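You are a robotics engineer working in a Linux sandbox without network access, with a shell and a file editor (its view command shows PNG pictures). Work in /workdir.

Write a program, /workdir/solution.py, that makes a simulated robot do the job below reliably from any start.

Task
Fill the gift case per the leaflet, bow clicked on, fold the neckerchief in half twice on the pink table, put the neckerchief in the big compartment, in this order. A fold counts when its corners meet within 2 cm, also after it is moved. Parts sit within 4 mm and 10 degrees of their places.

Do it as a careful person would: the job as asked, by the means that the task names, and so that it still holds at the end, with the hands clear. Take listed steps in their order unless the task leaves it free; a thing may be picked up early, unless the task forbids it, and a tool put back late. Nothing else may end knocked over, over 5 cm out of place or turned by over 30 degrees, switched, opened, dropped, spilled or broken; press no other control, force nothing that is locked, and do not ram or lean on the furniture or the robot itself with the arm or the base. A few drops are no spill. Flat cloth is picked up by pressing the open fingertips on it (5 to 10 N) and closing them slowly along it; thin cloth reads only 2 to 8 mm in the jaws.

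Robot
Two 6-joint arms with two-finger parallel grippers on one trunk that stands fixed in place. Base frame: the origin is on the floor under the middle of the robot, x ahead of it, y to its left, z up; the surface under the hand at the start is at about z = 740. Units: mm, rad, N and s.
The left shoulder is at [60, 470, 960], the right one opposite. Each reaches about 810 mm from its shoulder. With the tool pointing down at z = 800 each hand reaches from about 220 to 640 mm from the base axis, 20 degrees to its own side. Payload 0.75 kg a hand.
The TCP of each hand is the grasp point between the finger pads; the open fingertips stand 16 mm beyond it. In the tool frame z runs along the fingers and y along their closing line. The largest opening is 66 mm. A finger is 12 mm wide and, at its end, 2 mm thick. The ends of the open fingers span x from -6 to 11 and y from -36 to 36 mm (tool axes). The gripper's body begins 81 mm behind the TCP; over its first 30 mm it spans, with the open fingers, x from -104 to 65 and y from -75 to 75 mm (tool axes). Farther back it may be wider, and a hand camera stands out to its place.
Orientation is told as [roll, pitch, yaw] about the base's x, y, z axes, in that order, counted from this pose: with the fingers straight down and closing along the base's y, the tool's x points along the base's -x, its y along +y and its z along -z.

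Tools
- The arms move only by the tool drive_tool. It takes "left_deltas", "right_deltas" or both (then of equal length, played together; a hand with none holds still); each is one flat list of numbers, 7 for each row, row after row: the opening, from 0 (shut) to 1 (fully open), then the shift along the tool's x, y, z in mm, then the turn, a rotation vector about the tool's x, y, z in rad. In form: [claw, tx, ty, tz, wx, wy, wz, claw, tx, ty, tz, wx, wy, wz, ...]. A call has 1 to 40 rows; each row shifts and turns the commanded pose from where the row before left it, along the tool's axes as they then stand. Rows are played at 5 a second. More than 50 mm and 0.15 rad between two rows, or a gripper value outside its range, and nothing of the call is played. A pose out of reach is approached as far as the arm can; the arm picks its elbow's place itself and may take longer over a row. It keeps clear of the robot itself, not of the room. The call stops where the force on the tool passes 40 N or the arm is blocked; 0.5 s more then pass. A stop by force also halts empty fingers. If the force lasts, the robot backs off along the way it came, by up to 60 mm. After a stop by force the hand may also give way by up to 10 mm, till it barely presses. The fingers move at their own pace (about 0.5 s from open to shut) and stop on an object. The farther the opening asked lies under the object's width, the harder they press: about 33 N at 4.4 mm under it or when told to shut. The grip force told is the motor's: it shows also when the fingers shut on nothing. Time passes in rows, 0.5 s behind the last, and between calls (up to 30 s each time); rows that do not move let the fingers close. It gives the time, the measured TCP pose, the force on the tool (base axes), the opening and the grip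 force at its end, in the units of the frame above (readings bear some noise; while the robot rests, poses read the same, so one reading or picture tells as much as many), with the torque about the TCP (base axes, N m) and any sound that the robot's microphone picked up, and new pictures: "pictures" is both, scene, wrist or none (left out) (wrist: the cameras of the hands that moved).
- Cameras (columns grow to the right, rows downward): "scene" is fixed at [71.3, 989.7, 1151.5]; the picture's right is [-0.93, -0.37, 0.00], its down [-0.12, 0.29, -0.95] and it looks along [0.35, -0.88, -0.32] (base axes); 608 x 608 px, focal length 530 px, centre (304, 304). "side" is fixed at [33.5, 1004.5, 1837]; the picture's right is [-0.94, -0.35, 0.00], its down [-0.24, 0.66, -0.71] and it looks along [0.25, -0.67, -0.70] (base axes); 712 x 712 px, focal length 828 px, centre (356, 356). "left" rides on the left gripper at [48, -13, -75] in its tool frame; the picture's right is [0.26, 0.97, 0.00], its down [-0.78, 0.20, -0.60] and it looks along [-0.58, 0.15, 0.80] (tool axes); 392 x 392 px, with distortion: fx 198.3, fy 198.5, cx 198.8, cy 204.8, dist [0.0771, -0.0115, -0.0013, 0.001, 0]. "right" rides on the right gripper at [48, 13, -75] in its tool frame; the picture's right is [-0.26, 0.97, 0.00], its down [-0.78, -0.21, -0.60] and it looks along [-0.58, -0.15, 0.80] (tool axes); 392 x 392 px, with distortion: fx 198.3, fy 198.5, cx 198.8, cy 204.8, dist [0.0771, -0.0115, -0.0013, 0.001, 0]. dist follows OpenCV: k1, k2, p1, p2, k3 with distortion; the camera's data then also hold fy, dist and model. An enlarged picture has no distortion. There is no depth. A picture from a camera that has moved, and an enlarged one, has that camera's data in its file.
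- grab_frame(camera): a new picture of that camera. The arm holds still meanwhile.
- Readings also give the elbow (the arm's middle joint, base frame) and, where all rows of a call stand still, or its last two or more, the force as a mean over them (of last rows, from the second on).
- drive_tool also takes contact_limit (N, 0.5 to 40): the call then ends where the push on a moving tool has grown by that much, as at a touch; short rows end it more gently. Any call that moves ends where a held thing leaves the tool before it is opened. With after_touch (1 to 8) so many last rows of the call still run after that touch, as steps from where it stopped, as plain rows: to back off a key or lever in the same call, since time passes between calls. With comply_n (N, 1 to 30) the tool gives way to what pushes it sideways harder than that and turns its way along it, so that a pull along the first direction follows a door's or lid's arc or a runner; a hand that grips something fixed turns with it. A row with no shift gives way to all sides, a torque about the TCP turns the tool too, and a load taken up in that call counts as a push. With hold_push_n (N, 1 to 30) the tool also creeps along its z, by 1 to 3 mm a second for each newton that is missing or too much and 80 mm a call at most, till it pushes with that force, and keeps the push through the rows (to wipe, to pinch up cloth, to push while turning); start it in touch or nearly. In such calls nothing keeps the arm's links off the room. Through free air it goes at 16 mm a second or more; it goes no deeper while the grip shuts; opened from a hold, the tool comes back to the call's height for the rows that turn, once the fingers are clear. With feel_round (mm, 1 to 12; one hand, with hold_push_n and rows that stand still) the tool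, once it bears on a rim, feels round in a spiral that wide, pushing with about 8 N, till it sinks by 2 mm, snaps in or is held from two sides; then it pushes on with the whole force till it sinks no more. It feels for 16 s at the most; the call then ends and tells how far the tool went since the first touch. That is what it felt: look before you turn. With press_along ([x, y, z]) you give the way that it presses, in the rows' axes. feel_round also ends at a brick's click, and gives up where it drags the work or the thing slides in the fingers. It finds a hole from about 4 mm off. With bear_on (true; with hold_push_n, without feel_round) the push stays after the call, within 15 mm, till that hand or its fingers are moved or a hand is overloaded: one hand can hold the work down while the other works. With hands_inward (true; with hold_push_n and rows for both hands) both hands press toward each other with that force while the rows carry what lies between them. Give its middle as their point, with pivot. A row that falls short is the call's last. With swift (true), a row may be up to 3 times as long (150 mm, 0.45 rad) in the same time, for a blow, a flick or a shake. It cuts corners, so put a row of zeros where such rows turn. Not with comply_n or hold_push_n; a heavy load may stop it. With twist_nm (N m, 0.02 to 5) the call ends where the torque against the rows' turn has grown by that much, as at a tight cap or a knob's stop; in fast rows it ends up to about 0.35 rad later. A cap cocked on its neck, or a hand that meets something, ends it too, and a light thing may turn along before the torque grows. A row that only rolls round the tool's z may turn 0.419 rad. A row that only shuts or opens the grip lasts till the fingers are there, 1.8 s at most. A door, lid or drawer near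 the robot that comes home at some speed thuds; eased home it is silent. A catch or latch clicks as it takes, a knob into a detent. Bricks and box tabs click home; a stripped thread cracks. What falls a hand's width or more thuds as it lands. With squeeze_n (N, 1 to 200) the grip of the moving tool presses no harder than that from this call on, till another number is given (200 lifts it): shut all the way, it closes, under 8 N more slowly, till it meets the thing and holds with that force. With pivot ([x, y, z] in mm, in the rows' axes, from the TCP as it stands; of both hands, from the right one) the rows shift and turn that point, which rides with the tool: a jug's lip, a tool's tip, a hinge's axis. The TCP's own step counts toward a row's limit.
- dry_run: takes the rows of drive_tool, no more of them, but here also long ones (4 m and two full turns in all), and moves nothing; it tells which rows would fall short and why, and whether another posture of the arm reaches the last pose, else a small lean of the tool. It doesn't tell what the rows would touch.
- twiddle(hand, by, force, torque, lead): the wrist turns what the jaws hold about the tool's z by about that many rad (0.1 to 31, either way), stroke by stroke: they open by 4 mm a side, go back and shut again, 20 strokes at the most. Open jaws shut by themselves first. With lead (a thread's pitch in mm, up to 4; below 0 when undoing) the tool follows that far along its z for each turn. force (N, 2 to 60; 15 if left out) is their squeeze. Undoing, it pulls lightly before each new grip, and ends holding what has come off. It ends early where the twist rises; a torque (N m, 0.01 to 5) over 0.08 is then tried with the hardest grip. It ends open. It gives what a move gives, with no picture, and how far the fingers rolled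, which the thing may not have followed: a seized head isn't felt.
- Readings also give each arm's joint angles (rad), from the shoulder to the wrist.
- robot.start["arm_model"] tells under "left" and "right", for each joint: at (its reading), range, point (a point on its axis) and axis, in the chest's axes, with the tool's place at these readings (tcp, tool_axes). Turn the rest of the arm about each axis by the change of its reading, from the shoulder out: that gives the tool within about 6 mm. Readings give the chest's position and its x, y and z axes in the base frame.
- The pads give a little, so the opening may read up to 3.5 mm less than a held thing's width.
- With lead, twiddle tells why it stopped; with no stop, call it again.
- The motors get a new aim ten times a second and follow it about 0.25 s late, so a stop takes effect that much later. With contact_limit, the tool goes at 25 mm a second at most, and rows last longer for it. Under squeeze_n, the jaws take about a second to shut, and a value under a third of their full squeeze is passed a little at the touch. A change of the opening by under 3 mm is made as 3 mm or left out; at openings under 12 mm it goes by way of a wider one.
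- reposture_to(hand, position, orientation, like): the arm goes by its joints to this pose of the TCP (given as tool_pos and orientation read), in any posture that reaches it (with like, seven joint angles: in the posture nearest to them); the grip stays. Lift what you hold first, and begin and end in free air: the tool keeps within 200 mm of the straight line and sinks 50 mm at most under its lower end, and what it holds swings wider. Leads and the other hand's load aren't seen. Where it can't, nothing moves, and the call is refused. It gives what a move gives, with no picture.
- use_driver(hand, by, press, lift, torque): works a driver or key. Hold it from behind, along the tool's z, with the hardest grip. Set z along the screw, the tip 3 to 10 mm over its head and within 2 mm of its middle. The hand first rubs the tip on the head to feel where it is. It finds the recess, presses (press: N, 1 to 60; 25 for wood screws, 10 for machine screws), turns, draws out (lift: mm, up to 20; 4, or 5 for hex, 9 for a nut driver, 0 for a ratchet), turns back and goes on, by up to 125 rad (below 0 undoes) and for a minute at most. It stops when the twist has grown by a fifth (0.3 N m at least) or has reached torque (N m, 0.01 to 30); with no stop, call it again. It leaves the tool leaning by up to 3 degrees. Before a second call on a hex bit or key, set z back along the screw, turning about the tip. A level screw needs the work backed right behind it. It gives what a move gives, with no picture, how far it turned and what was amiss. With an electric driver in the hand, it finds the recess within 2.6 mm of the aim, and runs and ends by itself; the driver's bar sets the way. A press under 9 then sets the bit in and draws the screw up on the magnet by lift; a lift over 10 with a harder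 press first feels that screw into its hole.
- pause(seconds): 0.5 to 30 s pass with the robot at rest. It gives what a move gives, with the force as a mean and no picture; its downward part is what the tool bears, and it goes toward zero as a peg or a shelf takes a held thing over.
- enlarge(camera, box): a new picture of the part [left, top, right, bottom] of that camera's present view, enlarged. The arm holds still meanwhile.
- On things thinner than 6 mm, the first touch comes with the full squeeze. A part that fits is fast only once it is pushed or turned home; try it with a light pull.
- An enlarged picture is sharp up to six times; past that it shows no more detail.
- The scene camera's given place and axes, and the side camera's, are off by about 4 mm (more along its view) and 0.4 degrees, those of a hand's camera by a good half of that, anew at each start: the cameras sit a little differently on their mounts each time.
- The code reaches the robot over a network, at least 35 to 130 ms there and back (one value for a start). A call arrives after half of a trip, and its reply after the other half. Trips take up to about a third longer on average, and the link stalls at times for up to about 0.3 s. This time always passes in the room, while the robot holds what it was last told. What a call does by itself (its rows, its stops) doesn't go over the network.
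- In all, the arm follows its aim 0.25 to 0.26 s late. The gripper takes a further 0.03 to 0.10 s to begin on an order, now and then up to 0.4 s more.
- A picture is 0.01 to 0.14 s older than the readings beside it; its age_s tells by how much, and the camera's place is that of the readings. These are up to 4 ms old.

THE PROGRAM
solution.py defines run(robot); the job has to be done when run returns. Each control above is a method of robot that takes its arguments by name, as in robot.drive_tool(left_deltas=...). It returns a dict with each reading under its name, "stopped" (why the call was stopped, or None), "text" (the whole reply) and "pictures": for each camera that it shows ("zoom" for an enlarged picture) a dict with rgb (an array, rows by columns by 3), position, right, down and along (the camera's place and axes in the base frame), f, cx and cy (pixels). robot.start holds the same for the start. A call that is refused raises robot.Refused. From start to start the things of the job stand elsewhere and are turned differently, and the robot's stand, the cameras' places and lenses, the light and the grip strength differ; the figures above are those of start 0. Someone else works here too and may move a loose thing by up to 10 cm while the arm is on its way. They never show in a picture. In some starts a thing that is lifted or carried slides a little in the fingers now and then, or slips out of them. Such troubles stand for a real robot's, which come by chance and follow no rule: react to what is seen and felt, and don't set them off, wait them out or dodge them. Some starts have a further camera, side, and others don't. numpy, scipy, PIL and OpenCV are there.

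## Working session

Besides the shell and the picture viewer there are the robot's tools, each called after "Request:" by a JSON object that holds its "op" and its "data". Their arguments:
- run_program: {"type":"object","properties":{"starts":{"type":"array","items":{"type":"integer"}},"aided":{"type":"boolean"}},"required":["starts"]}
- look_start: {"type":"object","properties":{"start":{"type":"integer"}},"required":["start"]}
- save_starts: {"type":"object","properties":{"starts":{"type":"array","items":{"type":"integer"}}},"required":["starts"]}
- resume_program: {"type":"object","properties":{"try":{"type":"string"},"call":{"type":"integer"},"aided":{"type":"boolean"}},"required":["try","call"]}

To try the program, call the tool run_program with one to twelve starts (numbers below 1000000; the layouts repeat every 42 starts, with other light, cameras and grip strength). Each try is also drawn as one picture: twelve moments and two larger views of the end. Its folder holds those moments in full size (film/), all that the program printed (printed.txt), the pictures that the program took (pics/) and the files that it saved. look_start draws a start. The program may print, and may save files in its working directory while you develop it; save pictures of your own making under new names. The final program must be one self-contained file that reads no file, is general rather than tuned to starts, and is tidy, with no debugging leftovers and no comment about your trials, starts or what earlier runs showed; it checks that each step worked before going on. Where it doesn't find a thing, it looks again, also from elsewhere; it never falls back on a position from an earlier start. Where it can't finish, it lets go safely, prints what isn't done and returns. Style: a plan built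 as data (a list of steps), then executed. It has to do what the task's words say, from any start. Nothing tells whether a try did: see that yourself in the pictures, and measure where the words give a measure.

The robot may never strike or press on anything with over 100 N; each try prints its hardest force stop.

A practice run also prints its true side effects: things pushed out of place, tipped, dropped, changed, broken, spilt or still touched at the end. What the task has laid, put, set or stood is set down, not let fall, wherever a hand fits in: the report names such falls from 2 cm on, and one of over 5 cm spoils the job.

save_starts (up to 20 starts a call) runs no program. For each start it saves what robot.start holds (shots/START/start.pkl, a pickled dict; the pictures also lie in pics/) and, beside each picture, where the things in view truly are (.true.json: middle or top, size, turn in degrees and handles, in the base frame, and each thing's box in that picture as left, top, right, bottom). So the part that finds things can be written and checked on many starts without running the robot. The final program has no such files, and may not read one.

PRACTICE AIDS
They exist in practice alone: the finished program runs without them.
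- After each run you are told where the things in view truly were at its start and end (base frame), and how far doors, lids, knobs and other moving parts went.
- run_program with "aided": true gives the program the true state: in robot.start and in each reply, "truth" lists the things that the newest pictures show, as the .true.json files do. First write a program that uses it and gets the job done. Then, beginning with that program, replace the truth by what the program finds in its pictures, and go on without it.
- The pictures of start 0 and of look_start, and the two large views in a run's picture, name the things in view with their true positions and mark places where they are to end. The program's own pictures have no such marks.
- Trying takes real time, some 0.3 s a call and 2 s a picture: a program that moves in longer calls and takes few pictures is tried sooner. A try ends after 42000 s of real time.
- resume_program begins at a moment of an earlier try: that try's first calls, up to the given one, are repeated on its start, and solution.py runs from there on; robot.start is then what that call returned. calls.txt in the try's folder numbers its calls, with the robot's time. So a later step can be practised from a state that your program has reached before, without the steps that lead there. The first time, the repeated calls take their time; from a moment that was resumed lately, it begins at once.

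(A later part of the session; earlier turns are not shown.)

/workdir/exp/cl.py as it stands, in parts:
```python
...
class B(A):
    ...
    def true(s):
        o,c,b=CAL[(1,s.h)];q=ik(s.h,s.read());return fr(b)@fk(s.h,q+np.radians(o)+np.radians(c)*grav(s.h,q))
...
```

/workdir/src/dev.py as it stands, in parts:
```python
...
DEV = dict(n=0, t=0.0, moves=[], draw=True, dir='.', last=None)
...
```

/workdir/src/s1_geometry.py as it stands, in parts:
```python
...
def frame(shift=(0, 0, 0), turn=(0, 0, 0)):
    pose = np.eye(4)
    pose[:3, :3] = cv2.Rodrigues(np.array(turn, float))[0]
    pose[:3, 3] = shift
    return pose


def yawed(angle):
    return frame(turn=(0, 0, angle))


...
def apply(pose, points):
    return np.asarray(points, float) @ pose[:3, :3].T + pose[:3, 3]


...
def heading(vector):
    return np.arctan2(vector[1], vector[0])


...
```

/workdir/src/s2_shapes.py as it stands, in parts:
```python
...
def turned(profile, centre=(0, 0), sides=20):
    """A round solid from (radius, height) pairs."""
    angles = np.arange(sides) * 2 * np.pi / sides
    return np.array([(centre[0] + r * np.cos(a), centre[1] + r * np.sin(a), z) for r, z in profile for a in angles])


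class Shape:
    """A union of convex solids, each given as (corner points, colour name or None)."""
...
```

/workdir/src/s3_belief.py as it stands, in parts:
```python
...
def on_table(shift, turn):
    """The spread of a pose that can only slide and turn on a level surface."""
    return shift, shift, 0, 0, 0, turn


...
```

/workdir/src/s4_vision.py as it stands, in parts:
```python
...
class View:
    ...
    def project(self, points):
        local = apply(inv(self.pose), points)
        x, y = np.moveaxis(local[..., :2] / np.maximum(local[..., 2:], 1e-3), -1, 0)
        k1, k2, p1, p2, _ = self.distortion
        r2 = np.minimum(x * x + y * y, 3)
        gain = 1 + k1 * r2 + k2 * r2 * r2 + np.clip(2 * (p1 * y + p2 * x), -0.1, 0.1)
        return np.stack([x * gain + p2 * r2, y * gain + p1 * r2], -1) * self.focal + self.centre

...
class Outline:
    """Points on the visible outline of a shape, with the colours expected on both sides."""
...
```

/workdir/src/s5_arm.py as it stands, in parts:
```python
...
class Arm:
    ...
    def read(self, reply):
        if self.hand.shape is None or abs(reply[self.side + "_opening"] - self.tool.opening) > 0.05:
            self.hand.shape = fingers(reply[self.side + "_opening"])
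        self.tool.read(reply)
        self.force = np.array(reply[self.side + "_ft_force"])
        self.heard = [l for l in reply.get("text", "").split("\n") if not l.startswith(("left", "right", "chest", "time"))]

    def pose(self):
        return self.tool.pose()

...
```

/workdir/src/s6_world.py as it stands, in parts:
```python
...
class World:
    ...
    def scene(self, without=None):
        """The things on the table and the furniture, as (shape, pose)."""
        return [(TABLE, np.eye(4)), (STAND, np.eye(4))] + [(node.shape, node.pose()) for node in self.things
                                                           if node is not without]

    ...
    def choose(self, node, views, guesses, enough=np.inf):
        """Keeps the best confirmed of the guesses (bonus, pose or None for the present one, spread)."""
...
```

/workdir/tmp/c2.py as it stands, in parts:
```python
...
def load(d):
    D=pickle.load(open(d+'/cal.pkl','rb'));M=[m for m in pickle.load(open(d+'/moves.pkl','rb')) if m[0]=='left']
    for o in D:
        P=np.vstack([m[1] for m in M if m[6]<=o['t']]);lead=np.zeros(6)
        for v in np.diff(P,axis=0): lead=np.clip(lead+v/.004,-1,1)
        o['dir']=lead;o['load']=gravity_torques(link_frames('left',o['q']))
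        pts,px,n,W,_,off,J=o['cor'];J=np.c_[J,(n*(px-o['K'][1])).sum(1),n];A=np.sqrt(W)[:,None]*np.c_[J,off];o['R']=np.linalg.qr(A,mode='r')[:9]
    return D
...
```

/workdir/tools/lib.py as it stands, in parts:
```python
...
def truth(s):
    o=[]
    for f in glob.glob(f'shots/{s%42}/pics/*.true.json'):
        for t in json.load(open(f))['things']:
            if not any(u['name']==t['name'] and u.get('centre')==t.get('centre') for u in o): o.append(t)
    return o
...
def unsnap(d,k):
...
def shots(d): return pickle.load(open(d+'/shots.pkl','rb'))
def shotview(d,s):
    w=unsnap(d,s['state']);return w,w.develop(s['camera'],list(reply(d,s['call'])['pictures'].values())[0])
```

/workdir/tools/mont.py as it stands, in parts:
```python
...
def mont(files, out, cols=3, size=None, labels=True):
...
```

```bash
cd /workdir; cat src/s9_assembly.py src/sz_plan.py src/dev.py; cat tools/b.sh tools/o.sh tools/ed.py
```

```text
# ---------------------------------------------------------------------------------------------
# Filling the case
# ---------------------------------------------------------------------------------------------

class Place:
    """Where a part belongs in the case, or rests in another holder.

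    The way in leads through the given offsets from there, with the hand stirring by so many mm
    along x and y.  At the bottom the part is pressed home by so many mm of the arm's give.
    """

    def __init__(self, middle, yaw, way, stir=(0, 0), press=1.0, holder=None):
        self.local, self.way = frame(middle, (0, 0, yaw)), np.array(way, float)
        self.stir, self.press, self.holder, self.height = stir, press, holder, way[0][2] + 5

    def pose(self, world, offset=(0, 0, 0)):
        return (self.holder or world.case).pose() @ frame(offset) @ self.local

    def offsets(self):
        pace = 0.5 if any(self.stir) else 4.0
        steps = np.vstack([np.linspace(a, b, int((a - b)[2] / pace) + 2)[1:] for a, b in zip(self.way, self.way[1:])])
        angles = np.arange(len(steps) - 2)
        steps[:-2, :2] += np.c_[np.cos(angles), np.sin(angles)] * self.stir
        return steps


def strain(arm, pose, lift):
    """How awkward a pose is for the arm; infinite if it, or the pose so much higher, is out of reach."""
    lean = np.arccos(np.clip(-pose[2, 2], -1, 1))
    if lean > 1.25:
        return np.inf
    joints = arm.tool.readings_at(pose)
    margin = min((joints - JOINT_MIN).min(), (JOINT_MAX - joints).min())
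    if margin < 0.04 or not arm.reaches(raised(pose, lift)):
        return np.inf
    return lean + 0.05 / margin + 0.08 * abs(joints[5]) + 0.1 * abs(joints[3])


def best_turn(room, kind, pose, grasp, opening, lift):
    """Of the tool poses that the part's symmetry allows for a grasp: (cost, pose) of the best."""
    options = [pose @ yawed(angle) @ grasp for angle in spins(kind.symmetry)]
    best = np.inf, None
    for cost, option in sorted(((strain(room.arm, o, lift), o) for o in options), key=lambda entry: entry[0]):
        if cost >= best[0]:
            break
        gap = min(room.gap(apply(option, finger_points(opening)), 15), room.arm_gap(option) - 6)
        if gap > 1 and cost + 2 / gap < best[0]:
            best = cost + 2 / gap, option
    return best


def plan_grasp(world, part, start, goal, lift):
    """The best (cost, arm, tool pose) to take a part at start so that it can be set down at goal."""
    kind, best = part.kind, (np.inf, None, None)
    for arm in world.arms.values():
        room = Room(world, arm, [part], parked=True)
        for (x, z), tilt in itertools.product(kind.grips, np.radians(sorted(range(-150, 151, 5), key=abs))):
            grasp = frame((x, 0, z), (0, tilt, 0)) @ TOOL_DOWN @ frame(-FINGERTIP)
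            leans = [np.arccos(np.clip(-(pose @ grasp)[2, 2], -1, 1)) for pose in (start, goal) if pose[2, 2] > 0.9]
            if sum(leans) < best[0]:
                setting = best_turn(room, kind, goal, grasp, kind.width + 8, lift)[0]
                if setting < best[0]:
                    taking, pose = best_turn(room, kind, start, grasp, kind.width + 18, 25)
                    if setting + taking < best[0]:
                        best = setting + taking, arm, pose
    return best


def around(node, margin):
    low, high = node.shape.low - margin, node.shape.high + margin
    return apply(node.pose(), block(*zip(low, high)))


def sight_landmarks(world, arm, views):
    """Brings the case, and with it the arm's calibration, up to date."""
    world.track(world.case, views, on_table(0.8, 0.006))
    for node in world.racks + [part for part in world.parts if part.place and part.kind in (LONG, SHORT)]:
        world.fit(views, node, 0.55)
    if not arm.held:
        world.fit([view for view in views if view.camera.name == arm.side], arm.hand, 0.55)


def check_loose_parts(world, views):
    """Finds those parts again that have been moved."""
    gone = [part for part in world.parts if part in world.things and not part.parent
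            and world.fit(views, part, np.inf) < UNSEEN - 0.05]
    if gone:
        note("GONE", [part.name for part in gone])  # DEV
        world.things = [node for node in world.things if node not in gone]
        table = TableMap(views, world.scene()[2:])
        for part in gone:
            find_part(world, part, table)


def take(world, part, goal, lift):
    """Picks the part up so that it can be set down at the goal; gives the arm that holds it."""
    kind = part.kind
    cost, arm, pose = plan_grasp(world, part, part.pose(), goal, lift)
    if arm is None:
        raise Trouble("no way to grasp it")
    note("take", part.name, arm.side, cost, np.degrees(joints_for(arm.side, pose)), np.degrees(np.arccos(-pose[2, 2])))  # DEV
    grasp = inv(part.pose()) @ pose
    make_way(world, arm)
    arm.grip = kind.width + 18
    above = apply(part.pose(), part.shape.points)[:, 2].max() + 14 - apply(pose, FINGERTIP)[2]
    travel(world, arm, within_reach(arm, raised(pose, TABLE_Z + 135 - pose[2, 3])))
    views = world.pictures(arm)
    sight_landmarks(world, arm, views)
    check_loose_parts(world, views)
    if part not in world.things or norm((part.pose() @ grasp - pose)[:3, 3]) > 8:
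        raise Trouble("it has been moved")
    travel(world, arm, within_reach(arm, raised(pose, above)))
    views = world.pictures(arm, around(part, 25))
    sight_landmarks(world, arm, views)
    if not world.track(part, views, on_table(2, 0.05)):
        world.things.remove(part)
        raise Trouble("it is not where it was")
    compare(world, [part.name])  # DEV
    if norm(turn_of(inv(pose) @ part.pose() @ grasp)) > 0.2 or norm((part.pose() @ grasp - pose)[:3, 3]) > 10:
        raise Trouble("it has been moved")
    pose = part.pose() @ grasp
    arm.settle(raised(pose, above - 9), 1.6)
    arm.settle(pose, 1.5, height=1.5)
    arm.set_grip(0, squeeze_n=kind.squeeze)
    note("gripped", arm.tool.opening)  # DEV
    if abs(arm.tool.opening - kind.width + 1) > 4.5 or arm.tool.opening < 0.3:
        raise Trouble("the fingers missed it")
    held = inv(grasp)
    held[[0, 2], 3] = (inv(arm.pose()) @ part.pose())[[0, 2], 3]
    part.put(arm.tool, held, (1.5, 0.3, 1.5, 0.015, 0.04, 0.015))
    arm.held = part
    arm.move(raised(arm.pose(), 20))
    return arm


def sight_held(world, arm, place):
    """Measures the held part and its place together."""
    part = arm.held
    views = world.pictures(arm, np.r_[around(part, 5), apply(place.pose(world), centred(70, 70, 30))])
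    sight_landmarks(world, arm, views)
    if arm.tool.opening < 0.3 or not world.track(part, views, (1, 0.05, 1, 0.002, 0.025, 0.002)):
        raise Trouble("it is not in the hand")
    note("held", world.belief.mean[part.slots] * [1, 1, 1, 57, 57, 57])  # DEV
    compare(world, [part.name])  # DEV


def misfit(world, part, place):
    """How far the part is off its place: (shift in the place's axes, angle)."""
    pose = inv(place.pose(world)) @ part.pose()
    turns = spins(120 if part.kind.symmetry > 4 else part.kind.symmetry)
    return pose[:3, 3], min(norm(turn_of(yawed(angle) @ pose)) for angle in turns)


def insert(world, arm, place):
    """One try at leading the held part into its place; tells whether it is in."""
    part, kind = arm.held, arm.held.kind
    pose = best_turn(Room(world, arm), kind, place.pose(world), inv(part.local()), kind.width + 8, place.height)[1]
    if pose is None:
        raise Trouble("its place is out of reach")
    spin = inv(place.pose(world)) @ pose @ part.local()

    def tool_at(*offset):
        return place.pose(world, offset) @ spin @ inv(part.local())

    def height():
        return misfit(world, part, place)[0][2]

    travel(world, arm, within_reach(arm, tool_at(0, 0, place.height + 6)))
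    sight_held(world, arm, place)
    arm.settle(tool_at(*place.way[0]), point=part.local()[:3, 3])
    arm.follow([arm.tool.readings_at(tool_at(*offset)) for offset in place.offsets()])
    note("entered", (arm.pose() - tool_at(*place.way[-1]))[:3, 3], arm.force)  # DEV
    entered = height() < place.way[-1, 2] + 4.5
    if entered and kind in (LONG, SHORT):
        sight_held(world, arm, place)
        shift, angle = misfit(world, part, place)
        note("misfit", shift, np.degrees(angle))  # DEV
        entered = norm(shift[:2]) < 2.5 and shift[2] < place.way[-1, 2] + 5 and angle * part.shape.radius < 4
    if entered:
        arm.move(tool_at(0, 0, -place.press), step=4)
        note("down", (arm.pose() - tool_at(0, 0, 0))[:3, 3], arm.force, arm.heard)  # DEV
        entered = height() < 3.5
    if not entered:
        note("RETRY", part.name)  # DEV
        arm.move(within_reach(arm, raised(arm.pose(), place.height - height())), step=5)
    return entered


def release(world, arm):
    """Opens the fingers and draws them up off the part."""
    part = arm.held
    part.put(None, part.pose(), (1.5, 1.5, 1.5, 0.02, 0.02, 0.02))
    arm.held = None
    arm.set_grip(part.kind.width + 9)
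    height = apply(part.pose(), part.shape.points)[:, 2].max() + 15 - apply(arm.pose(), FINGER_POINTS)[:, 2].min()
    arm.move(within_reach(arm, raised(arm.pose(), height)))


def seat(world, arm, place):
    part = arm.held
    if not any(insert(world, arm, place) for _ in range(4)):
        raise Trouble("it does not go in")
    release(world, arm)
    views = world.pictures(arm, around(part, 30))
    sight_landmarks(world, arm, views)
    part.put(world.case, inv(world.case.pose()) @ part.pose(), np.zeros(6))
    seen = world.track(part, views, (1.5, 1.5, 1.5, 0.02, 0.02, 0.02))
    shift, angle = misfit(world, part, place)
    note("SEATED", part.name[:5], seen, shift, np.degrees(angle), "true", true_misfit(part, place))  # DEV
    part.place = place


def fit_part(world, kind, place):
    part = next(p for p in world.parts if p.kind is kind and p.place is None)
    for _ in range(3):
        try:
            arm = take(world, part, place.pose(world), place.height)
            break
        except Trouble as trouble:
            note("TROUBLE", trouble)  # DEV
            if "moved" not in str(trouble) or part not in world.things:
                raise
    seat(world, arm, place)


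def draw_case_near(world):
    """Where the clip is at the very end of the arm's reach, pulls the case up to 3 cm nearer."""
    card, case = next(part for part in world.parts if part.kind is GREETING), world.case.pose()
    arm = min(world.arms.values(), key=lambda a: norm(card.pose()[:3, 3] - SHOULDERS[a.side]))
    excess = norm((apply(case, (PIN_X, CLIP_Y, 0)) - arm.tool.mount.pose()[:3, 3])[:2]) - 655
    handle = np.array([-112, 103.5 * np.sign(SHOULDERS[arm.side][1]), 0])
    room, hull = Room(world, arm, [world.case], parked=True), surface_points(CASE, 15) + (0, 0, 10)
    pulls = [unit(handle) * length for length in (30, 24, 18, 12) if length < excess]
    pulls = [pull for pull in pulls if room.gap(apply(case, hull + pull)) > 7]
    grasp = hand_at(handle + (0, 0, 22), 0)
    if not pulls or not arm.reaches(case @ grasp) or room.gap(apply(case @ grasp, finger_points(24))) < 4:
        return
    make_way(world, arm)
    arm.grip = 24
    travel(world, arm, raised(case @ grasp, 30))
    arm.settle(raised(case @ grasp, 20), 2.0)
    arm.move(case @ grasp)
    arm.set_grip(0, squeeze_n=30)
    arm.move(case @ frame(pulls[0]) @ inv(case) @ arm.pose(), step=4)
    world.case.anchor = world.case.anchor @ frame(pulls[0])
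    arm.set_grip(18)
    arm.move(raised(arm.pose(), 60))
    world.track(world.case, world.pictures(arm, around(world.case, 20)), on_table(4, 0.03))
    note("PULLED", inv(case) @ world.case.pose()[:, 3], true_misfit(card, PLAN[-1][2][1]))  # DEV


# ---------------------------------------------------------------------------------------------
# The plan
# ---------------------------------------------------------------------------------------------

CELL_X = -108.25
INTO_SLOTS = [(0, 0, 34), (0, 0, 21)]
ALONG_DIVIDER = [(-3, 0, 41), (-3, 0, 35), (1.4, 0, 33.5), (1.4, 0, 26), (0, 0, 21)]
INTO_CELL = [(0, 0, 42), (0, 0, 18)]
PLAN = [
    ("look round", survey, ()),
    ("draw the case near", draw_case_near, ()),
    ("long divider", fit_part, (LONG, Place((-79, 0, FLOOR + 19), QUARTER, INTO_SLOTS, (1.5, 2.5)))),
    *[("short divider", fit_part, (SHORT, Place((CELL_X, y, FLOOR + 19), 0, ALONG_DIVIDER, (0, 1.3))))
      for y in (-50, 0, 50)],
    ("incense box", fit_part, (INCENSE, Place((CELL_X, -75.5, FLOOR + 39), 0, INTO_CELL))),
    ("soap box", fit_part, (SOAP, Place((CELL_X, 75.5, FLOOR + 39), 0, INTO_CELL))),
    ("amber oil bottle", fit_part, (AMBER, Place((CELL_X, -25, FLOOR + 45), 0, INTO_CELL))),
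    ("rose water bottle", fit_part, (ROSE, Place((CELL_X, 25, FLOOR + 45), 0, INTO_CELL))),
    ("greeting card", fit_part,
     (GREETING, Place((PIN_X, CLIP_Y, RIM + 21), QUARTER, [(0, 0, 17), (0, 0, 7)], (1.5, 0), press=3))),
    ("bow", fit_part, (RIBBON, Place((PIN_X, 0, RIM + 12), 0, [(0, 0, 11), (0, 0, 2)], (1.5, 1.5), press=7))),
]


import contextlib, pickle, time, os, traceback
np.set_printoptions(precision=2, suppress=True, linewidth=200)
DEV = dict(n=0, t=0.0, moves=[], draw=True, dir='.', last=None)


def note(*words):
    print('%.0f' % DEV['t'], *[('%.2f' % w if isinstance(w, (float, np.floating)) else w.round(1) if isinstance(w, np.ndarray) and w.dtype.kind == 'f' else w) for w in words])


def record(arm, path, reply):
    DEV['t'] = reply['time_s']
    DEV['moves'].append((arm.side, np.array(path), arm.command.copy(), arm.tool.joints.copy(), arm.bias.copy(), arm.force.copy(), reply['time_s']))
    if reply['stopped'] or 'short' in reply['text'] or 'measured one' in reply['text']:
        note('STOP', reply['stopped'], [l for l in reply['text'].split('\n') if not l.startswith(('left_', 'right_', 'chest', 'time'))])


def trace(view, node, outline, share):
    if not DEV['draw']:
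        return
    if not hasattr(view, 'im'):
        DEV['n'] += 1
        view.id = DEV['n']
        view.im = np.clip(view.rgb[..., ::-1], 0, 255).astype(np.uint8).copy()
        view.k = 0
    if len(outline) >= 12:
        view.pose = view.camera.pose()
        off, q = outline.match(2)
        for u, g in zip(outline.pixels, q):
            cv2.circle(view.im, tuple(np.round(u * 16).astype(int)), 6, (0, 255, 0) if g > 0.25 else (255, 255, 0), -1, cv2.LINE_AA, 4)
        view.k += 1
        cv2.putText(view.im, '%s %.2f' % (node.name, share), (3, 14 + 12 * view.k), 0, 0.4, (255, 255, 255), 1)
    cv2.imwrite('%s/v%03d_%s.jpg' % (DEV['dir'], view.id, view.camera.name), view.im, [1, 92])


class Recorder:
    def __init__(self, robot):
        self.robot, self.start, self.Refused, self.log, self.truth = robot, robot.start, robot.Refused, [('start', {}, robot.start)], {}

    def __getattr__(self, name):
        def call(**k):
            r = getattr(self.robot, name)(**k)
            self.log.append((name, k, r))
            if r.get('truth'):
                new = {t['name'] for t in r['truth']}
                same = DEV.get('truth_t') == DEV['t']
                DEV['truth'] = r['truth'] + [t for t in DEV.get('truth') or [] if t['name'] not in new or (same and t['centre'] not in [u.get('centre') for u in r['truth']] if 'centre' in t else False)]
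                DEV['truth_t'] = DEV['t']
            return r
        return call


def devrun(main):
    def go(robot):
        rec = Recorder(robot)
        with contextlib.redirect_stdout(open('out.txt', 'w', buffering=1)):
            try:
                t = time.time()
                main(rec)
            except Exception:
                print(traceback.format_exc())
            finally:
                print('real', time.time() - t, 'cpu', time.process_time())
                pickle.dump(DEV['moves'], open('moves.pkl', 'wb'))
                pickle.dump(DEV.get('shots'), open('shots.pkl', 'wb'))
                pickle.dump([(n, k, {a: ({c: {d: e for d, e in p.items() if d != 'rgb'} for c, p in b.items()} if a == 'pictures' else b) for a, b in r.items()}) for n, k, r in rec.log], open('log.pkl', 'wb'))
    return go


def compare(world, names=None):
    tr = DEV.get('truth') or []
    c = [t for t in tr if t['name'] == 'gift case']
    if not c:
        return
    M = frame((*c[0]['centre'][:2], 740), (0, 0, np.radians(c[0]['yaw'] + 90))) @ inv(world.case.pose())
    out = []
    for p in world.things:
        T = M @ p.pose()
        ts = [t for t in tr if t['name'] == p.name]
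        if names and (p.name not in names or p is not next(x for x in world.parts if x.name == p.name and not x.place)):
            continue
        if ts:
            t = min(ts, key=lambda t: norm(T[:3, 3] - t['centre']))
            n = 360 / getattr(getattr(p, 'kind', None), 'symmetry', 4)
            out.append('%s %s %.0f' % (p.name[:5], (T[:3, 3] - t['centre']).round(1), 0 if n < 20 else (np.degrees(heading(T[:, 0])) - t['yaw'] + 45) % 90 - 45))
        else:
            out.append('%s @%s %.0f' % (p.name[:7], T[:3, 3].round(), np.degrees(heading(T[:, 0]))))
    note('ERR', '; '.join(out), 'MISSING', [p.name for p in world.parts if p not in world.things])


def snap(world):
    nodes = list(world.cameras.values()) + [a.hand for a in world.arms.values()] + [world.case] + world.racks + world.parts
    nodes += [n for n in world.things if n not in nodes]
    nodes = [n for n in nodes if isinstance(n, Node)]
    ref = lambda p: None if p is None else p.side if isinstance(p, Tool) else nodes.index(p)
    shapes = {id(v): k for k, v in globals().items() if isinstance(v, Shape)}
    kinds = {id(v): k for k, v in globals().items() if isinstance(v, Kind)}
    places = [a[1] for _, _, a in PLAN if len(a) == 2]
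    return dict(mean=world.belief.mean.copy(), cov=world.belief.cov.astype(np.float64), t=DEV['t'], truth=DEV.get('truth'),
                nodes=[dict(name=n.name, parent=ref(n.parent), anchor=n.anchor, slots=n.slots, shape=shapes.get(id(n.shape)), kind=kinds.get(id(getattr(n, 'kind', None))),
                            place=places.index(n.place) if getattr(n, 'place', None) in places else None, thing=n in world.things) for n in nodes],
                arms={s: (a.tool.joints, 0, a.tool.opening, a.grip, ref(a.held) if isinstance(a.held, Node) else None) for s, a in world.arms.items()})


def _develop(self, name, picture, old=World.develop):
    view = old(self, name, picture)
    view.shot = dict(call=len(getattr(self.robot, 'log', [])) - 1, camera=name, fits=[])
    DEV.setdefault('shots', []).append(view.shot)
    view.shot['state'] = snap(self)
    return view


def _fit(self, views, node, *a, old=World.fit, **k):
    for view in views:
        if hasattr(view, 'shot') and not view.shot['fits']:
            view.shot['state'] = snap(self)
    share = old(self, views, node, *a, **k)
    for view in views:
        if hasattr(view, 'shot'):
            view.shot['fits'].append((int(node.slots[0]), node.name, share))
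    return share


World.develop, World.fit = _develop, _fit


def true_misfit(part, place):
    tr = DEV.get('truth') or []
    c = [t for t in tr if t['name'] == 'gift case']
    ts = [t for t in tr if t['name'] == part.name]
    if not c or not ts:
        return None
    M = inv(frame((*c[0]['centre'][:2], 740), (0, 0, np.radians(c[0]['yaw'] + 90))))
    t = min(ts, key=lambda t: norm(apply(M, t['centre']) - place.local[:3, 3]))
    return '%s yaw %s tilt %s case %s %s' % ((apply(M, t['centre']) - place.local[:3, 3]).round(1), t['yaw'], t.get('tilt'), c[0]['centre'][:2], c[0]['yaw'])


def all_steps(robot, first=0, last=99):
    world = DEV['world'] = World(robot)
    for name, f, a in PLAN[:2] + PLAN[max(first, 2):last]:
        note('STEP', name)
        f(world, *a)
# build dev solution with a main from stdin
cat src/s*.py src/dev.py > solution.py; cat >> solution.py; echo 'run = devrun(main)' >> solution.py; python3 -c "exec(open('solution.py').read())"
n=$(ls runs | tail -1 | cut -d_ -f1); for d in runs/${n}_*; do echo == $d; grep -E "$1" $d/out.txt | cut -c1-${2:-400}; grep -A30 Traceback $d/out.txt | tail -8; done
def ed(f,*pairs):
    import glob
    f=glob.glob(f'src/{f}*')[0];s=open(f).read()
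    for a,b in zip(pairs[::2],pairs[1::2]):
        if isinstance(a,tuple):
            assert s.count(a[0])==1,(s.count(a[0]),a[0]);i=s.index(a[0]);j=s.index(a[1],i+1) if a[1] else len(s);s=s[:i]+b+s[j:]
        else:
            assert s.count(a)==1,(s.count(a),a);s=s.replace(a,b)
    open(f,'w').write(s)
```

```bash
cd /workdir; for d in runs/019_*; do echo == $d; cat $d/out.txt | grep -v candidate | cut -c1-260 | tail -32; done; ls runs/019_start5 runs/019_start5/pics | head -150 | tr '\n' ' '
```

```text
== runs/019_start3
122 entered [ 0.9  1.1 -0.2] [ 6.1 -4.2 -1.8]
124 down [ 1.7 -0.1  4.3] [-7.5  7.4  8.9] []
124 RETRY greeting card
127 held [ 0.6 -0.3 -2.8  0.1 -0.2 -0. ]
127 ERR greet [1.3 1.3 3. ] 0 MISSING []
131 settle 2 [-1.  -0.2  0.2] [-2.9 -0.6  0.5]
136 entered [0.3 0.2 4.7] [ 1.2 -0.7 -0.2]
136 RETRY greeting card
139 held [ 0.5 -0.3 -2.7  0.1 -0.3 -0. ]
139 ERR greet [1.9 1.2 2.7] -0 MISSING []
144 settle 2 [-0.5 -0.7 -0.1] [-2.4 -3.8 -3.2]
149 entered [-0.1  1.7 -0.9] [-0.3 -0.2 -1.8]
150 down [ 1.3 -0.8  4.4] [-5.3  4.3  5.1] []
150 RETRY greeting card
Traceback (most recent call last):
  File "solution.py", line 1481, in go
    main(rec)
    ~~~~^^^^^
  File "solution.py", line 1565, in main
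    def main(robot): all_steps(robot,10)
                     ~~~~~~~~~^^^^^^^^^^
  File "solution.py", line 1564, in all_steps
    f(world, *a)
    ~^^^^^^^^^^^
  File "solution.py", line 1371, in fit_part
    seat(world, arm, place)
    ~~~~^^^^^^^^^^^^^^^^^^^
  File "solution.py", line 1350, in seat
    raise Trouble("it does not go in")
<run_path>.Trouble: it does not go in

real 166.67647695541382 cpu 26.32987792
== runs/019_start5
78 STEP greeting card
78 take greeting card left 2.40 [-16.9  29.5 116.1 -10.3  68.5 -10.2] 35.00
84 ERR greet [-0.4  0.7  0. ] 0 MISSING []
86 settle 0 [-1.4  0.5 -0.1] [-3.2  3.  -0.4]
88 settle 1 [-0.5 -0.4 -0.5] [ 1.5  0.5 -0.8]
88 gripped 1.00
95 held [ 0.1  0.1 -0.1  0.2 -0.2 -0.2]
95 ERR greet [ 0.4 -0.7  0.4] 0 MISSING []
98 settle 1 [-0.8  0.2  0. ] [ 0.1  6.8 -1. ]
103 entered [-0.1 -0.1  1.5] [-1.3  1.5 -0.6]
104 down [ 0.8 -0.6  2.3] [-1.3  1.4  4.2] []
107 SEATED greet True [-0.7 -0.2  2.3] 0.40 true [ 0.4 -1.   2. ] yaw 90.0 tilt 0 case [395.0, 66.0] -90.0
107 STEP bow
107 take red bow left 1.47 [ -2.3  21.8 127.4  -0.5  40.8  -1.5] 10.00
117 TROUBLE it is not where it was
Traceback (most recent call last):
  File "solution.py", line 1481, in go
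    main(rec)
    ~~~~^^^^^
  File "solution.py", line 1565, in main
    def main(robot): all_steps(robot,10)
                     ~~~~~~~~~^^^^^^^^^^
  File "solution.py", line 1564, in all_steps
    f(world, *a)
    ~^^^^^^^^^^^
  File "solution.py", line 1365, in fit_part
    arm = take(world, part, place.pose(world), place.height)
  File "solution.py", line 1265, in take
    raise Trouble("it is not where it was")
<run_path>.Trouble: it is not where it was

real 125.1259834766388 cpu 26.969469031
== runs/019_start7
0 STEP look round
52 ERR gift  [  0.   0. -25.] 0; leaflet @[680. -61. 740.] 9; long ra @[415. 202. 740.] -0; short r @[284. 316. 740.] 0; soap  [1.1 0.4 0. ] 1; incen [0.9 1.6 0. ] 0; rose  [-0.3  0.7  0. ] 0; amber [1.6 1.3 0. ] 0; red b [ 0.7 -0.1  0. ] 0; short [-0.   0.3  
52 STEP draw the case near
70 settle 0 [-0.1 -0.4 -0.1] [ 0.1 -0.3 -5.1]
78 PULLED [-19.8  20.9   0.    1. ] [-249.6  303.   -21. ] yaw 0.0 tilt 0 case [396.0, 66.0] -90.0
78 STEP greeting card
78 TROUBLE no way to grasp it
Traceback (most recent call last):
  File "solution.py", line 1481, in go
    main(rec)
    ~~~~^^^^^
  File "solution.py", line 1565, in main
    def main(robot): all_steps(robot,10)
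                     ~~~~~~~~~^^^^^^^^^^
  File "solution.py", line 1564, in all_steps
    f(world, *a)
    ~^^^^^^^^^^^
  File "solution.py", line 1365, in fit_part
    arm = take(world, part, place.pose(world), place.height)
  File "solution.py", line 1248, in take
    raise Trouble("no way to grasp it")
<run_path>.Trouble: no way to grasp it

real 80.38810610771179 cpu 19.662285634
runs/019_start5: calls.txt film film.png log.pkl moves.pkl out.txt pics printed.txt shots.pkl solution.py v001_scene.jpg v002_side.jpg v003_right.jpg v004_right.jpg v005_right.jpg v006_right.jpg v007_right.jpg v008_right.jpg v009_left.jpg v010_left.jpg v011_left.jpg v012_left.jpg v013_left.jpg v014_left.jpg v015_scene.jpg v016_side.jpg v017_scene.jpg v018_side.jpg v019_left.jpg v020_scene.jpg v021_side.jpg v022_left.jpg v023_scene.jpg v024_side.jpg v025_left.jpg v026_scene.jpg v027_side.jpg v028_left.jpg v029_scene.jpg v030_side.jpg v031_left.jpg v032_scene.jpg v033_side.jpg v034_left.jpg v035_scene.jpg v036_left.jpg v037_side.jpg  runs/019_start5/pics: 000_left.json 000_left.png 000_right.json 000_right.png 000_scene.json 000_scene.png 000_side.json 000_side.png 006_right.json 006_right.png 009_right.json 009_right.png 011_right.json 011_right.png 014_right.json 014_right.png 016_right.json 016_right.png 019_right.json 019_right.png 023_left.json 023_left.png 026_left.json 026_left.png 028_left.json 028_left.png 031_left.json 031_left.png 033_left.json 033_left.png 036_left.json 036_left.png 037_scene.json 037_scene.png 038_side.json 038_side.png 048_zoom.json 048_zoom.png 049_zoom.json 049_zoom.png 050_zoom.json 050_zoom.png 053_scene.json 053_scene.png 054_side.json 054_side.png 055_left.json 055_left.png 057_zoom.json 057_zoom.png 058_zoom.json 058_zoom.png 059_zoom.json 059_zoom.png 068_zoom.json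 068_zoom.png 069_zoom.json 069_zoom.png 070_zoom.json 070_zoom.png 078_zoom.json 078_zoom.png 079_zoom.json 079_zoom.png 080_zoom.json 080_zoom.png 083_scene.json 083_scene.png 084_side.json 084_side.png 085_left.json 085_left.png 087_zoom.json 087_zoom.png 088_zoom.json 088_zoom.png 089_zoom.json 089_zoom.png 
```

```bash
cd /workdir; cat tools/lib.py; cat tools/mont.py; python3 - <<'E'
import json,glob
for s in (0,5):
    f=sorted(glob.glob(f'shots/{s}/pics/*scene*.true.json'))
    d=json.load(open(f[0]))
    for t in (d if isinstance(d,list) else d.get('truth',d)):
        if any(k in t['name'] for k in ('bow','card','neck','case')): print(t)
E
```

```text
import glob,sys,json
sys.path.insert(0,'tools')
from mont import mont
for _f in sorted(glob.glob('src/s*.py'))+['src/dev.py']: exec(compile(open(_f).read(),_f,'exec'))
DEV['dir']='tmp/v'
def truth(s):
    o=[]
    for f in glob.glob(f'shots/{s%42}/pics/*.true.json'):
        for t in json.load(open(f))['things']:
            if not any(u['name']==t['name'] and u.get('centre')==t.get('centre') for u in o): o.append(t)
    return o
class R: pass
SH={'long divider':(LONG_DIVIDER,'ply',0),'short divider':(SHORT_DIVIDER,'ply',90),'greeting card':(CARD,'card',0),'soap box':(Shape([(centred(38,38,78),'green')]),'green',0),'incense box':(Shape([(centred(38,38,78),'blue')]),'blue',0),'rose water bottle':(bottle('rose','gold'),'rose',0),'amber oil bottle':(bottle('amber','black'),'amber',0),'red bow':(BOW,'red',0)}
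def trueworld(s):
    r=R();r.start=pickle.load(open(f'shots/{s}/start.pkl','rb'));w=World(r);tr=truth(s);c=[t for t in tr if t['name']=='gift case'][0]['centre']
    def put(n,sh,T): k=w.add(n,sh);k.put(None,T,[1e-3]*6);w.things.append(k);return k
    case=put('case',CASE,frame((*c[:2],740)));put('lr',LONG_RACK,frame((c[0],c[1]+157,740)));put('sr',SHORT_RACK,frame((c[0]-130,c[1]+270,740)))
    for t in tr:
        if t['name'] in SH: put(t['name'],SH[t['name']][0],frame(t['centre'],(0,0,np.radians(t['yaw']+SH[t['name']][2]))))
        if 'leaflet' in t['name']: put('leaflet',LEAFLET,frame((*t['centre'][:2],740),(0,0,np.radians(t['yaw']+90)))@frame((-96.5,0,0)))
    for n in w.fixed_cameras+['left','right']: w.fit(w.first_views[n],case)
    return w
def loadsurvey(d):
    s=int(d.split('start')[1]);k=pickle.load(open(d+'/survey.pkl','rb'));r=R();r.start=pickle.load(open(f'shots/{s%42}/start.pkl','rb'));w=World(r)
    n=min(len(w.belief.mean),42);w.belief.mean[:n]=k['mean'][:n]
    for a,(q,o) in k['arms'].items(): w.arms[a].tool.joints=q
    w.case=w.add('gift case',CASE);w.case.put(None,k['case'],[0]*6);w.things.append(w.case);V=[]
    for rgb,f,c,dist,T,name in k['views']:
        V.append(View(dict(rgb=rgb.astype(np.float32),f=f[0],fy=f[1],cx=c[0]+.5,cy=c[1]+.5,dist=dist),Frozen(Node(w.belief,None,T,[0]*6,name=name))))
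        V[-1].arms=list(zip([x for x,_ in w.arm_shapes()],k['vs'][len(V)-1])) if 'vs' in k else [(fingers(66),T@inv(w.cameras[name].local()))] if name in w.arms else w.arm_shapes()
        V[-1].rgb=rgb.astype(np.float32);V[-1].tints=tint(V[-1].rgb)
    DEV['truth']=truth(s);return w,V
from PIL import Image
_L={}
def loadlog(d):
    if d not in _L: _L[d]=pickle.load(open(d+'/log.pkl','rb'))
    return _L[d]
def reply(d,i):
    nums=sorted({int(os.path.basename(f).split('_')[0]) for f in glob.glob(d+'/pics/*.png')});j=nums[min(len(nums)-1,sum(1 for e in loadlog(d)[:i] if e[2].get('pictures')))]
    r=dict(loadlog(d)[i][2]);r['pictures']={c:dict(p,rgb=np.array(Image.open(f'{d}/pics/{j:03d}_{c}.png').convert('RGB'))) for c,p in r.get('pictures',{}).items()};return r
class Replay:
    Refused=ValueError
    def __init__(s,d): s.d=d;s.i=0;s.start=reply(d,0)
    def __getattr__(s,n):
        def call(**k):
            s.i+=1;assert loadlog(s.d)[s.i][0]==n,(s.i,n);return reply(s.d,s.i)
        return call
_W={}
def unsnap(d,k):
    if d not in _W:
        r=R();r.start=reply(d,0);_W[d]=World(r)
    w=_W[d];w.belief.mean=k['mean'].copy();w.belief.cov=k['cov'].copy();w.things=[];w.parts=[];w.racks=[];N=[]
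    for e in k['nodes']:
        n=w.cameras.get(e['name']) or (w.arms[e['name'].split()[0]].hand if e['name'].endswith(' hand') else Node.__new__(Node))
        n.belief,n.name,n.anchor,n.slots=w.belief,e['name'],e['anchor'],e['slots'];N.append(n)
        if e['kind']:
            n.kind=globals()[e['kind']];n.shape=n.kind.shape;n.place=None if e['place'] is None else [a[1] for _,_,a in PLAN if len(a)==2][e['place']];w.parts.append(n)
        elif e['shape']: n.shape=globals()[e['shape']]
        if e['thing']: w.things.append(n)
        if 'rack' in n.name: w.racks.append(n)
        if n.name=='gift case': w.case=n
    for n,e in zip(N,k['nodes']):
        p=e['parent'];n.parent=None if p is None else w.arms[p].tool if isinstance(p,str) else N[p]
    for s,(q,l,o,g,h) in k['arms'].items():
        a=w.arms[s];a.tool.joints,a.tool.load,a.tool.opening,a.grip=q,l,o,g;a.held=None if h is None else N[h];a.hand.shape=fingers(o)
    w.by={int(n.slots[0]):n for n in N};DEV['truth']=k['truth'];DEV['t']=k['t']
    return w
def shots(d): return pickle.load(open(d+'/shots.pkl','rb'))
def shotview(d,s):
    w=unsnap(d,s['state']);return w,w.develop(s['camera'],list(reply(d,s['call'])['pictures'].values())[0])
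import sys, cv2, numpy as np
def mont(files, out, cols=3, size=None, labels=True):
    ims=[]
    for f in files:
        im=cv2.imread(f) if isinstance(f,str) else f
        if size: 
            s=size/max(im.shape[:2]); im=cv2.resize(im,None,fx=s,fy=s,interpolation=cv2.INTER_AREA if s<1 else cv2.INTER_CUBIC)
        if labels and isinstance(f,str):
            im=im.copy(); t='/'.join(f.split('/')[-3:]).replace('pics/','').replace('.png','')
            cv2.putText(im,t,(3,12),0,0.4,(0,0,0),3);cv2.putText(im,t,(3,12),0,0.4,(255,255,255),1)
        ims.append(im)
    h=max(i.shape[0] for i in ims); w=max(i.shape[1] for i in ims)
    rows=(len(ims)+cols-1)//cols
    o=np.zeros((rows*h,cols*w,3),np.uint8)
    for k,i in enumerate(ims):
        o[(k//cols)*h:(k//cols)*h+i.shape[0],(k%cols)*w:(k%cols)*w+i.shape[1]]=i
    cv2.imwrite(out,o)
if __name__=='__main__':
    mont(sys.argv[4:],sys.argv[1],int(sys.argv[2]),int(sys.argv[3]))Traceback (most recent call last):
  File "<stdin>", line 6, in <module>
  File "<stdin>", line 6, in <genexpr>
TypeError: string indices must be integers, not 'str'
```

```bash
cd /workdir; d=runs/019_start5/pics; python3 tools/mont.py tmp/m.png 3 520 $d/087_zoom.png $d/088_zoom.png $d/089_zoom.png $d/078_zoom.png $d/079_zoom.png $d/080_zoom.png; python3 - <<'E'
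exec(open('tools/lib.py').read())
for s in (0,5,7):
    for t in truth(s):
        if any(k in t['name'] for k in ('bow','card','neck','case')): print(t)
E
```

```text
{'name': 'greeting card', 'centre': [285.0, 369.0, 767.0], 'size': [50.0, 2.0, 42.0], 'yaw': 0.0, 'tilt': 0, 'foot_top_z': [746.0, 788.0], 'box': [334, 533, 367, 556]}
{'name': 'red bow', 'centre': [688.0, 268.0, 752.0], 'size': [38.0, 38.0, 24.0], 'yaw': 171.0, 'tilt': 0, 'foot_top_z': [740.0, 764.0], 'box': [139, 422, 162, 441]}
{'name': 'neckerchief', 'centre': [443.0, -317.0, 740.0], 'corners': [[605.0, -140.0, 740.0], [266.0, -155.0, 740.0], [281.0, -494.0, 740.0], [620.0, -479.0, 740.0]], 'top_z': 740.0, 'own_corners': [[266.0, -155.0, 740.0], [281.0, -494.0, 740.0], [620.0, -479.0, 740.0], [605.0, -140.0, 740.0]], 'lies_open': 1.0, 'box': [330, 210, 490, 321]}
{'name': 'gift case', 'centre': [415.0, 45.0, 765.0], 'size': [214.0, 284.0, 50.0], 'yaw': -90.0, 'tilt': 0, 'foot_top_z': [740.0, 790.0], 'box': [249, 322, 429, 452]}
{'name': 'greeting card', 'centre': [285.0, 369.0, 767.0], 'size': [50.0, 2.0, 42.0], 'yaw': 0.0, 'tilt': 0, 'foot_top_z': [746.0, 788.0], 'box': [475, 439, 503, 472]}
{'name': 'red bow', 'centre': [337.0, 464.0, 752.0], 'size': [38.0, 38.0, 24.0], 'yaw': 40.0, 'tilt': 0, 'foot_top_z': [740.0, 764.0], 'box': [502, 510, 533, 537]}
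{'name': 'neckerchief', 'centre': [432.0, -327.0, 740.0], 'corners': [[268.0, -151.0, 740.0], [256.0, -491.0, 740.0], [596.0, -503.0, 740.0], [608.0, -163.0, 740.0]], 'top_z': 740.0, 'own_corners': [[268.0, -151.0, 740.0], [256.0, -491.0, 740.0], [596.0, -503.0, 740.0], [608.0, -163.0, 740.0]], 'lies_open': 1.0, 'box': [51, 257, 286, 385]}
{'name': 'gift case', 'centre': [415.0, 45.0, 765.0], 'size': [214.0, 284.0, 50.0], 'yaw': -90.0, 'tilt': 0, 'foot_top_z': [740.0, 790.0], 'box': [167, 325, 390, 474]}
{'name': 'greeting card', 'centre': [285.0, 369.0, 767.0], 'size': [50.0, 2.0, 42.0], 'yaw': 0.0, 'tilt': 0, 'foot_top_z': [746.0, 788.0], 'box': [493, 271, 511, 292]}
{'name': 'red bow', 'centre': [510.0, 358.0, 752.0], 'size': [38.0, 38.0, 24.0], 'yaw': -21.0, 'tilt': 0, 'foot_top_z': [740.0, 764.0], 'box': [562, 335, 580, 350]}
{'name': 'neckerchief', 'centre': [431.0, -298.0, 740.0], 'corners': [[276.0, -114.0, 740.0], [247.0, -453.0, 740.0], [586.0, -482.0, 740.0], [615.0, -143.0, 740.0]], 'top_z': 740.0, 'own_corners': [[276.0, -114.0, 740.0], [247.0, -453.0, 740.0], [586.0, -482.0, 740.0], [615.0, -143.0, 740.0]], 'lies_open': 1.0, 'box': [196, 385, 442, 619]}
{'name': 'gift case', 'centre': [415.0, 45.0, 765.0], 'size': [214.0, 284.0, 50.0], 'yaw': -90.0, 'tilt': 0, 'foot_top_z': [740.0, 790.0], 'box': [362, 318, 528, 462]}
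```

View /workdir/tmp/m.png

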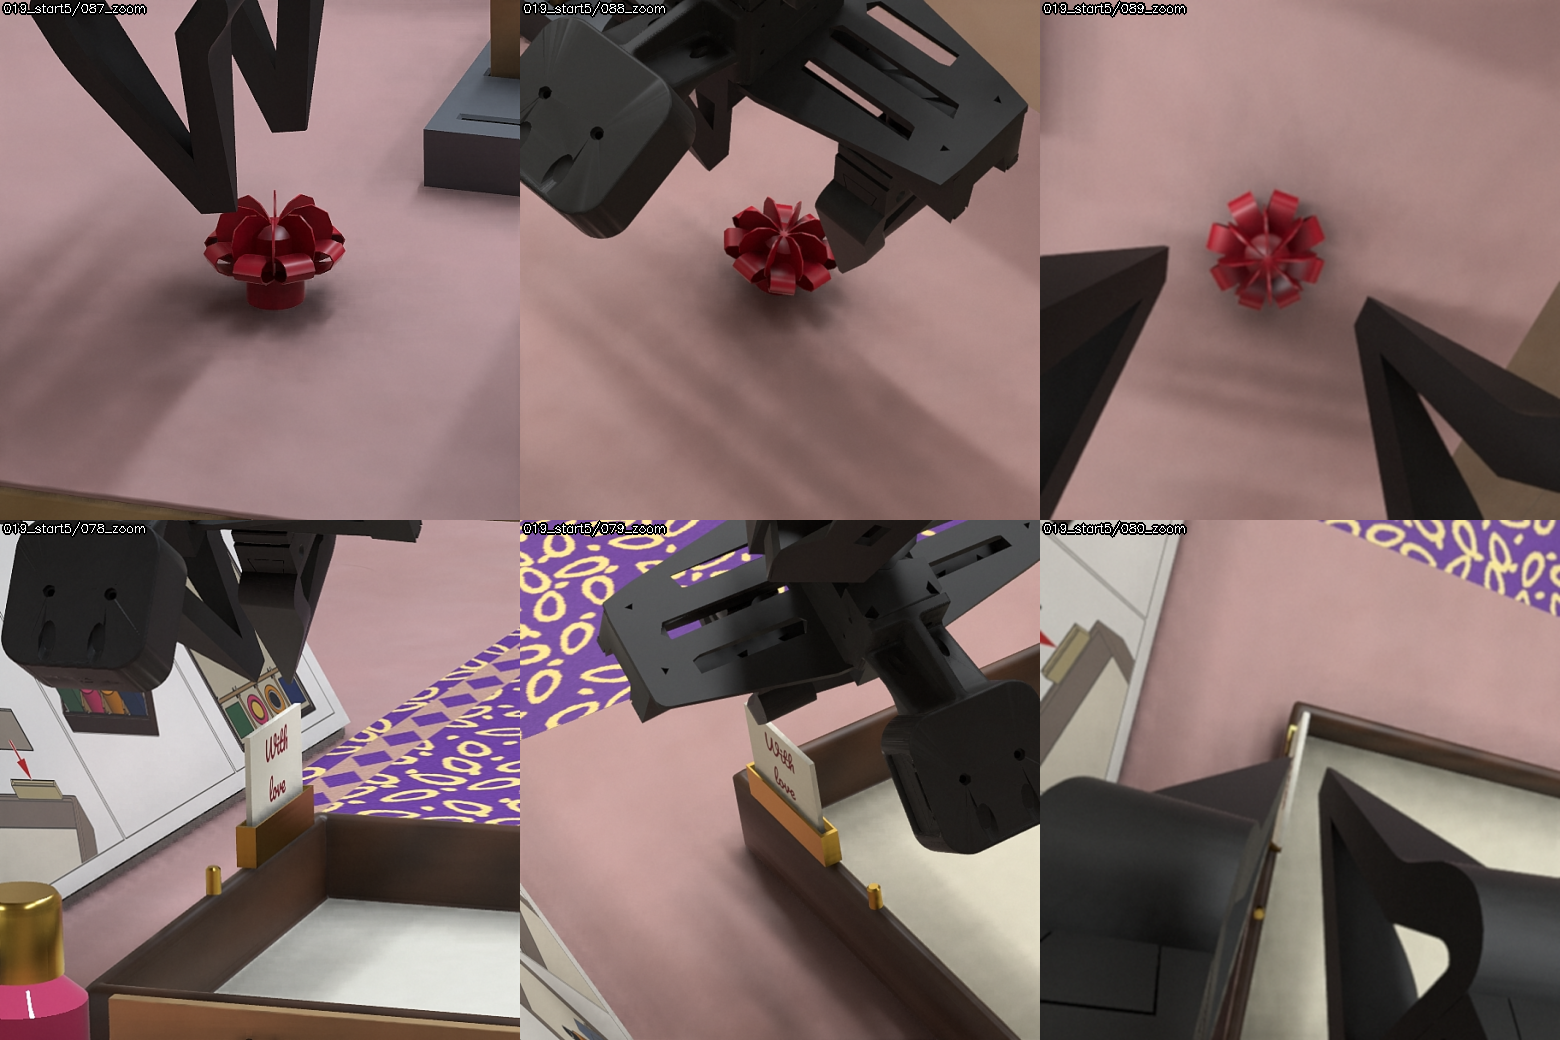

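```bash
cd /workdir; cat > tmp/bow.py <<'E'
exec(open('tools/lib.py').read())
d='runs/019_start5';S=shots(d)
def loop(k,prof,w):
    return apply(yawed(k*np.pi/4),np.array([(r,y,z) for r,z in prof for y in (-w,w)]))
prof=[(4,-1.5),(14,-2.5),(17.5,-1),(18.8,2),(17.5,4.8),(14,5),(4,-0.5)]
B=Shape([(turned([(8,-12),(8,-1)]),'red'),(turned([(8,-1),(14.5,4),(14.5,8.5),(11,10.5),(7,10.5)],sides=8)@yawed(np.pi/8)[:3,:3].T,'red')]+[(loop(k,prof,3.4),'red') for k in range(8)])
V=[]
for s in S[-3:]:
    w,v=shotview(d,s);V.append(v)
w=unsnap(d,S[-1]['state'])
p=[p for p in w.parts if p.name=='red bow'][0];p.shape=B
T=p.pose();print(T[:3,3])
DEV['draw']=False
print(w.choose(p,V,[(0,frame(T[:3,3],(0,0,a)),on_table(3,0.15)) for a in np.radians([0,15,30])]),p.pose()[:3,3],np.degrees(heading(p.pose()[:,0])))
ims=[]
for v in V:
    v.pose=v.camera.pose()
    o=Outline(v,B,p.pose(),w.scene(p)+v.arms,600);c=v.project(p.pose()[:3,3]).astype(int);h=int(np.ptp(o.pixels[:,0])*.62);k=640/(2*h)
    im=cv2.resize(np.clip(v.rgb[c[1]-h:c[1]+h,c[0]-h:c[0]+h,::-1]*1.5,0,255).astype(np.uint8),(640,640),interpolation=cv2.INTER_CUBIC)
    for u in o.pixels: cv2.circle(im,tuple(((u-c+h+.5)*k).astype(int)),1,(0,255,0),-1)
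    ims.append(im)
mont(ims,'tmp/m.png',3)
E
python3 tmp/bow.py
```

```text
[338.04 457.44 752.  ]
117 candidate red bow [337.3 457.1 752. ] 0 0.53
117 candidate red bow [337.3 457.1 752. ] 0 0.54
117 candidate red bow [337.3 457.1 752. ] 0 0.53
True [337.34 457.11 752.  ] -5.350238405700453
```

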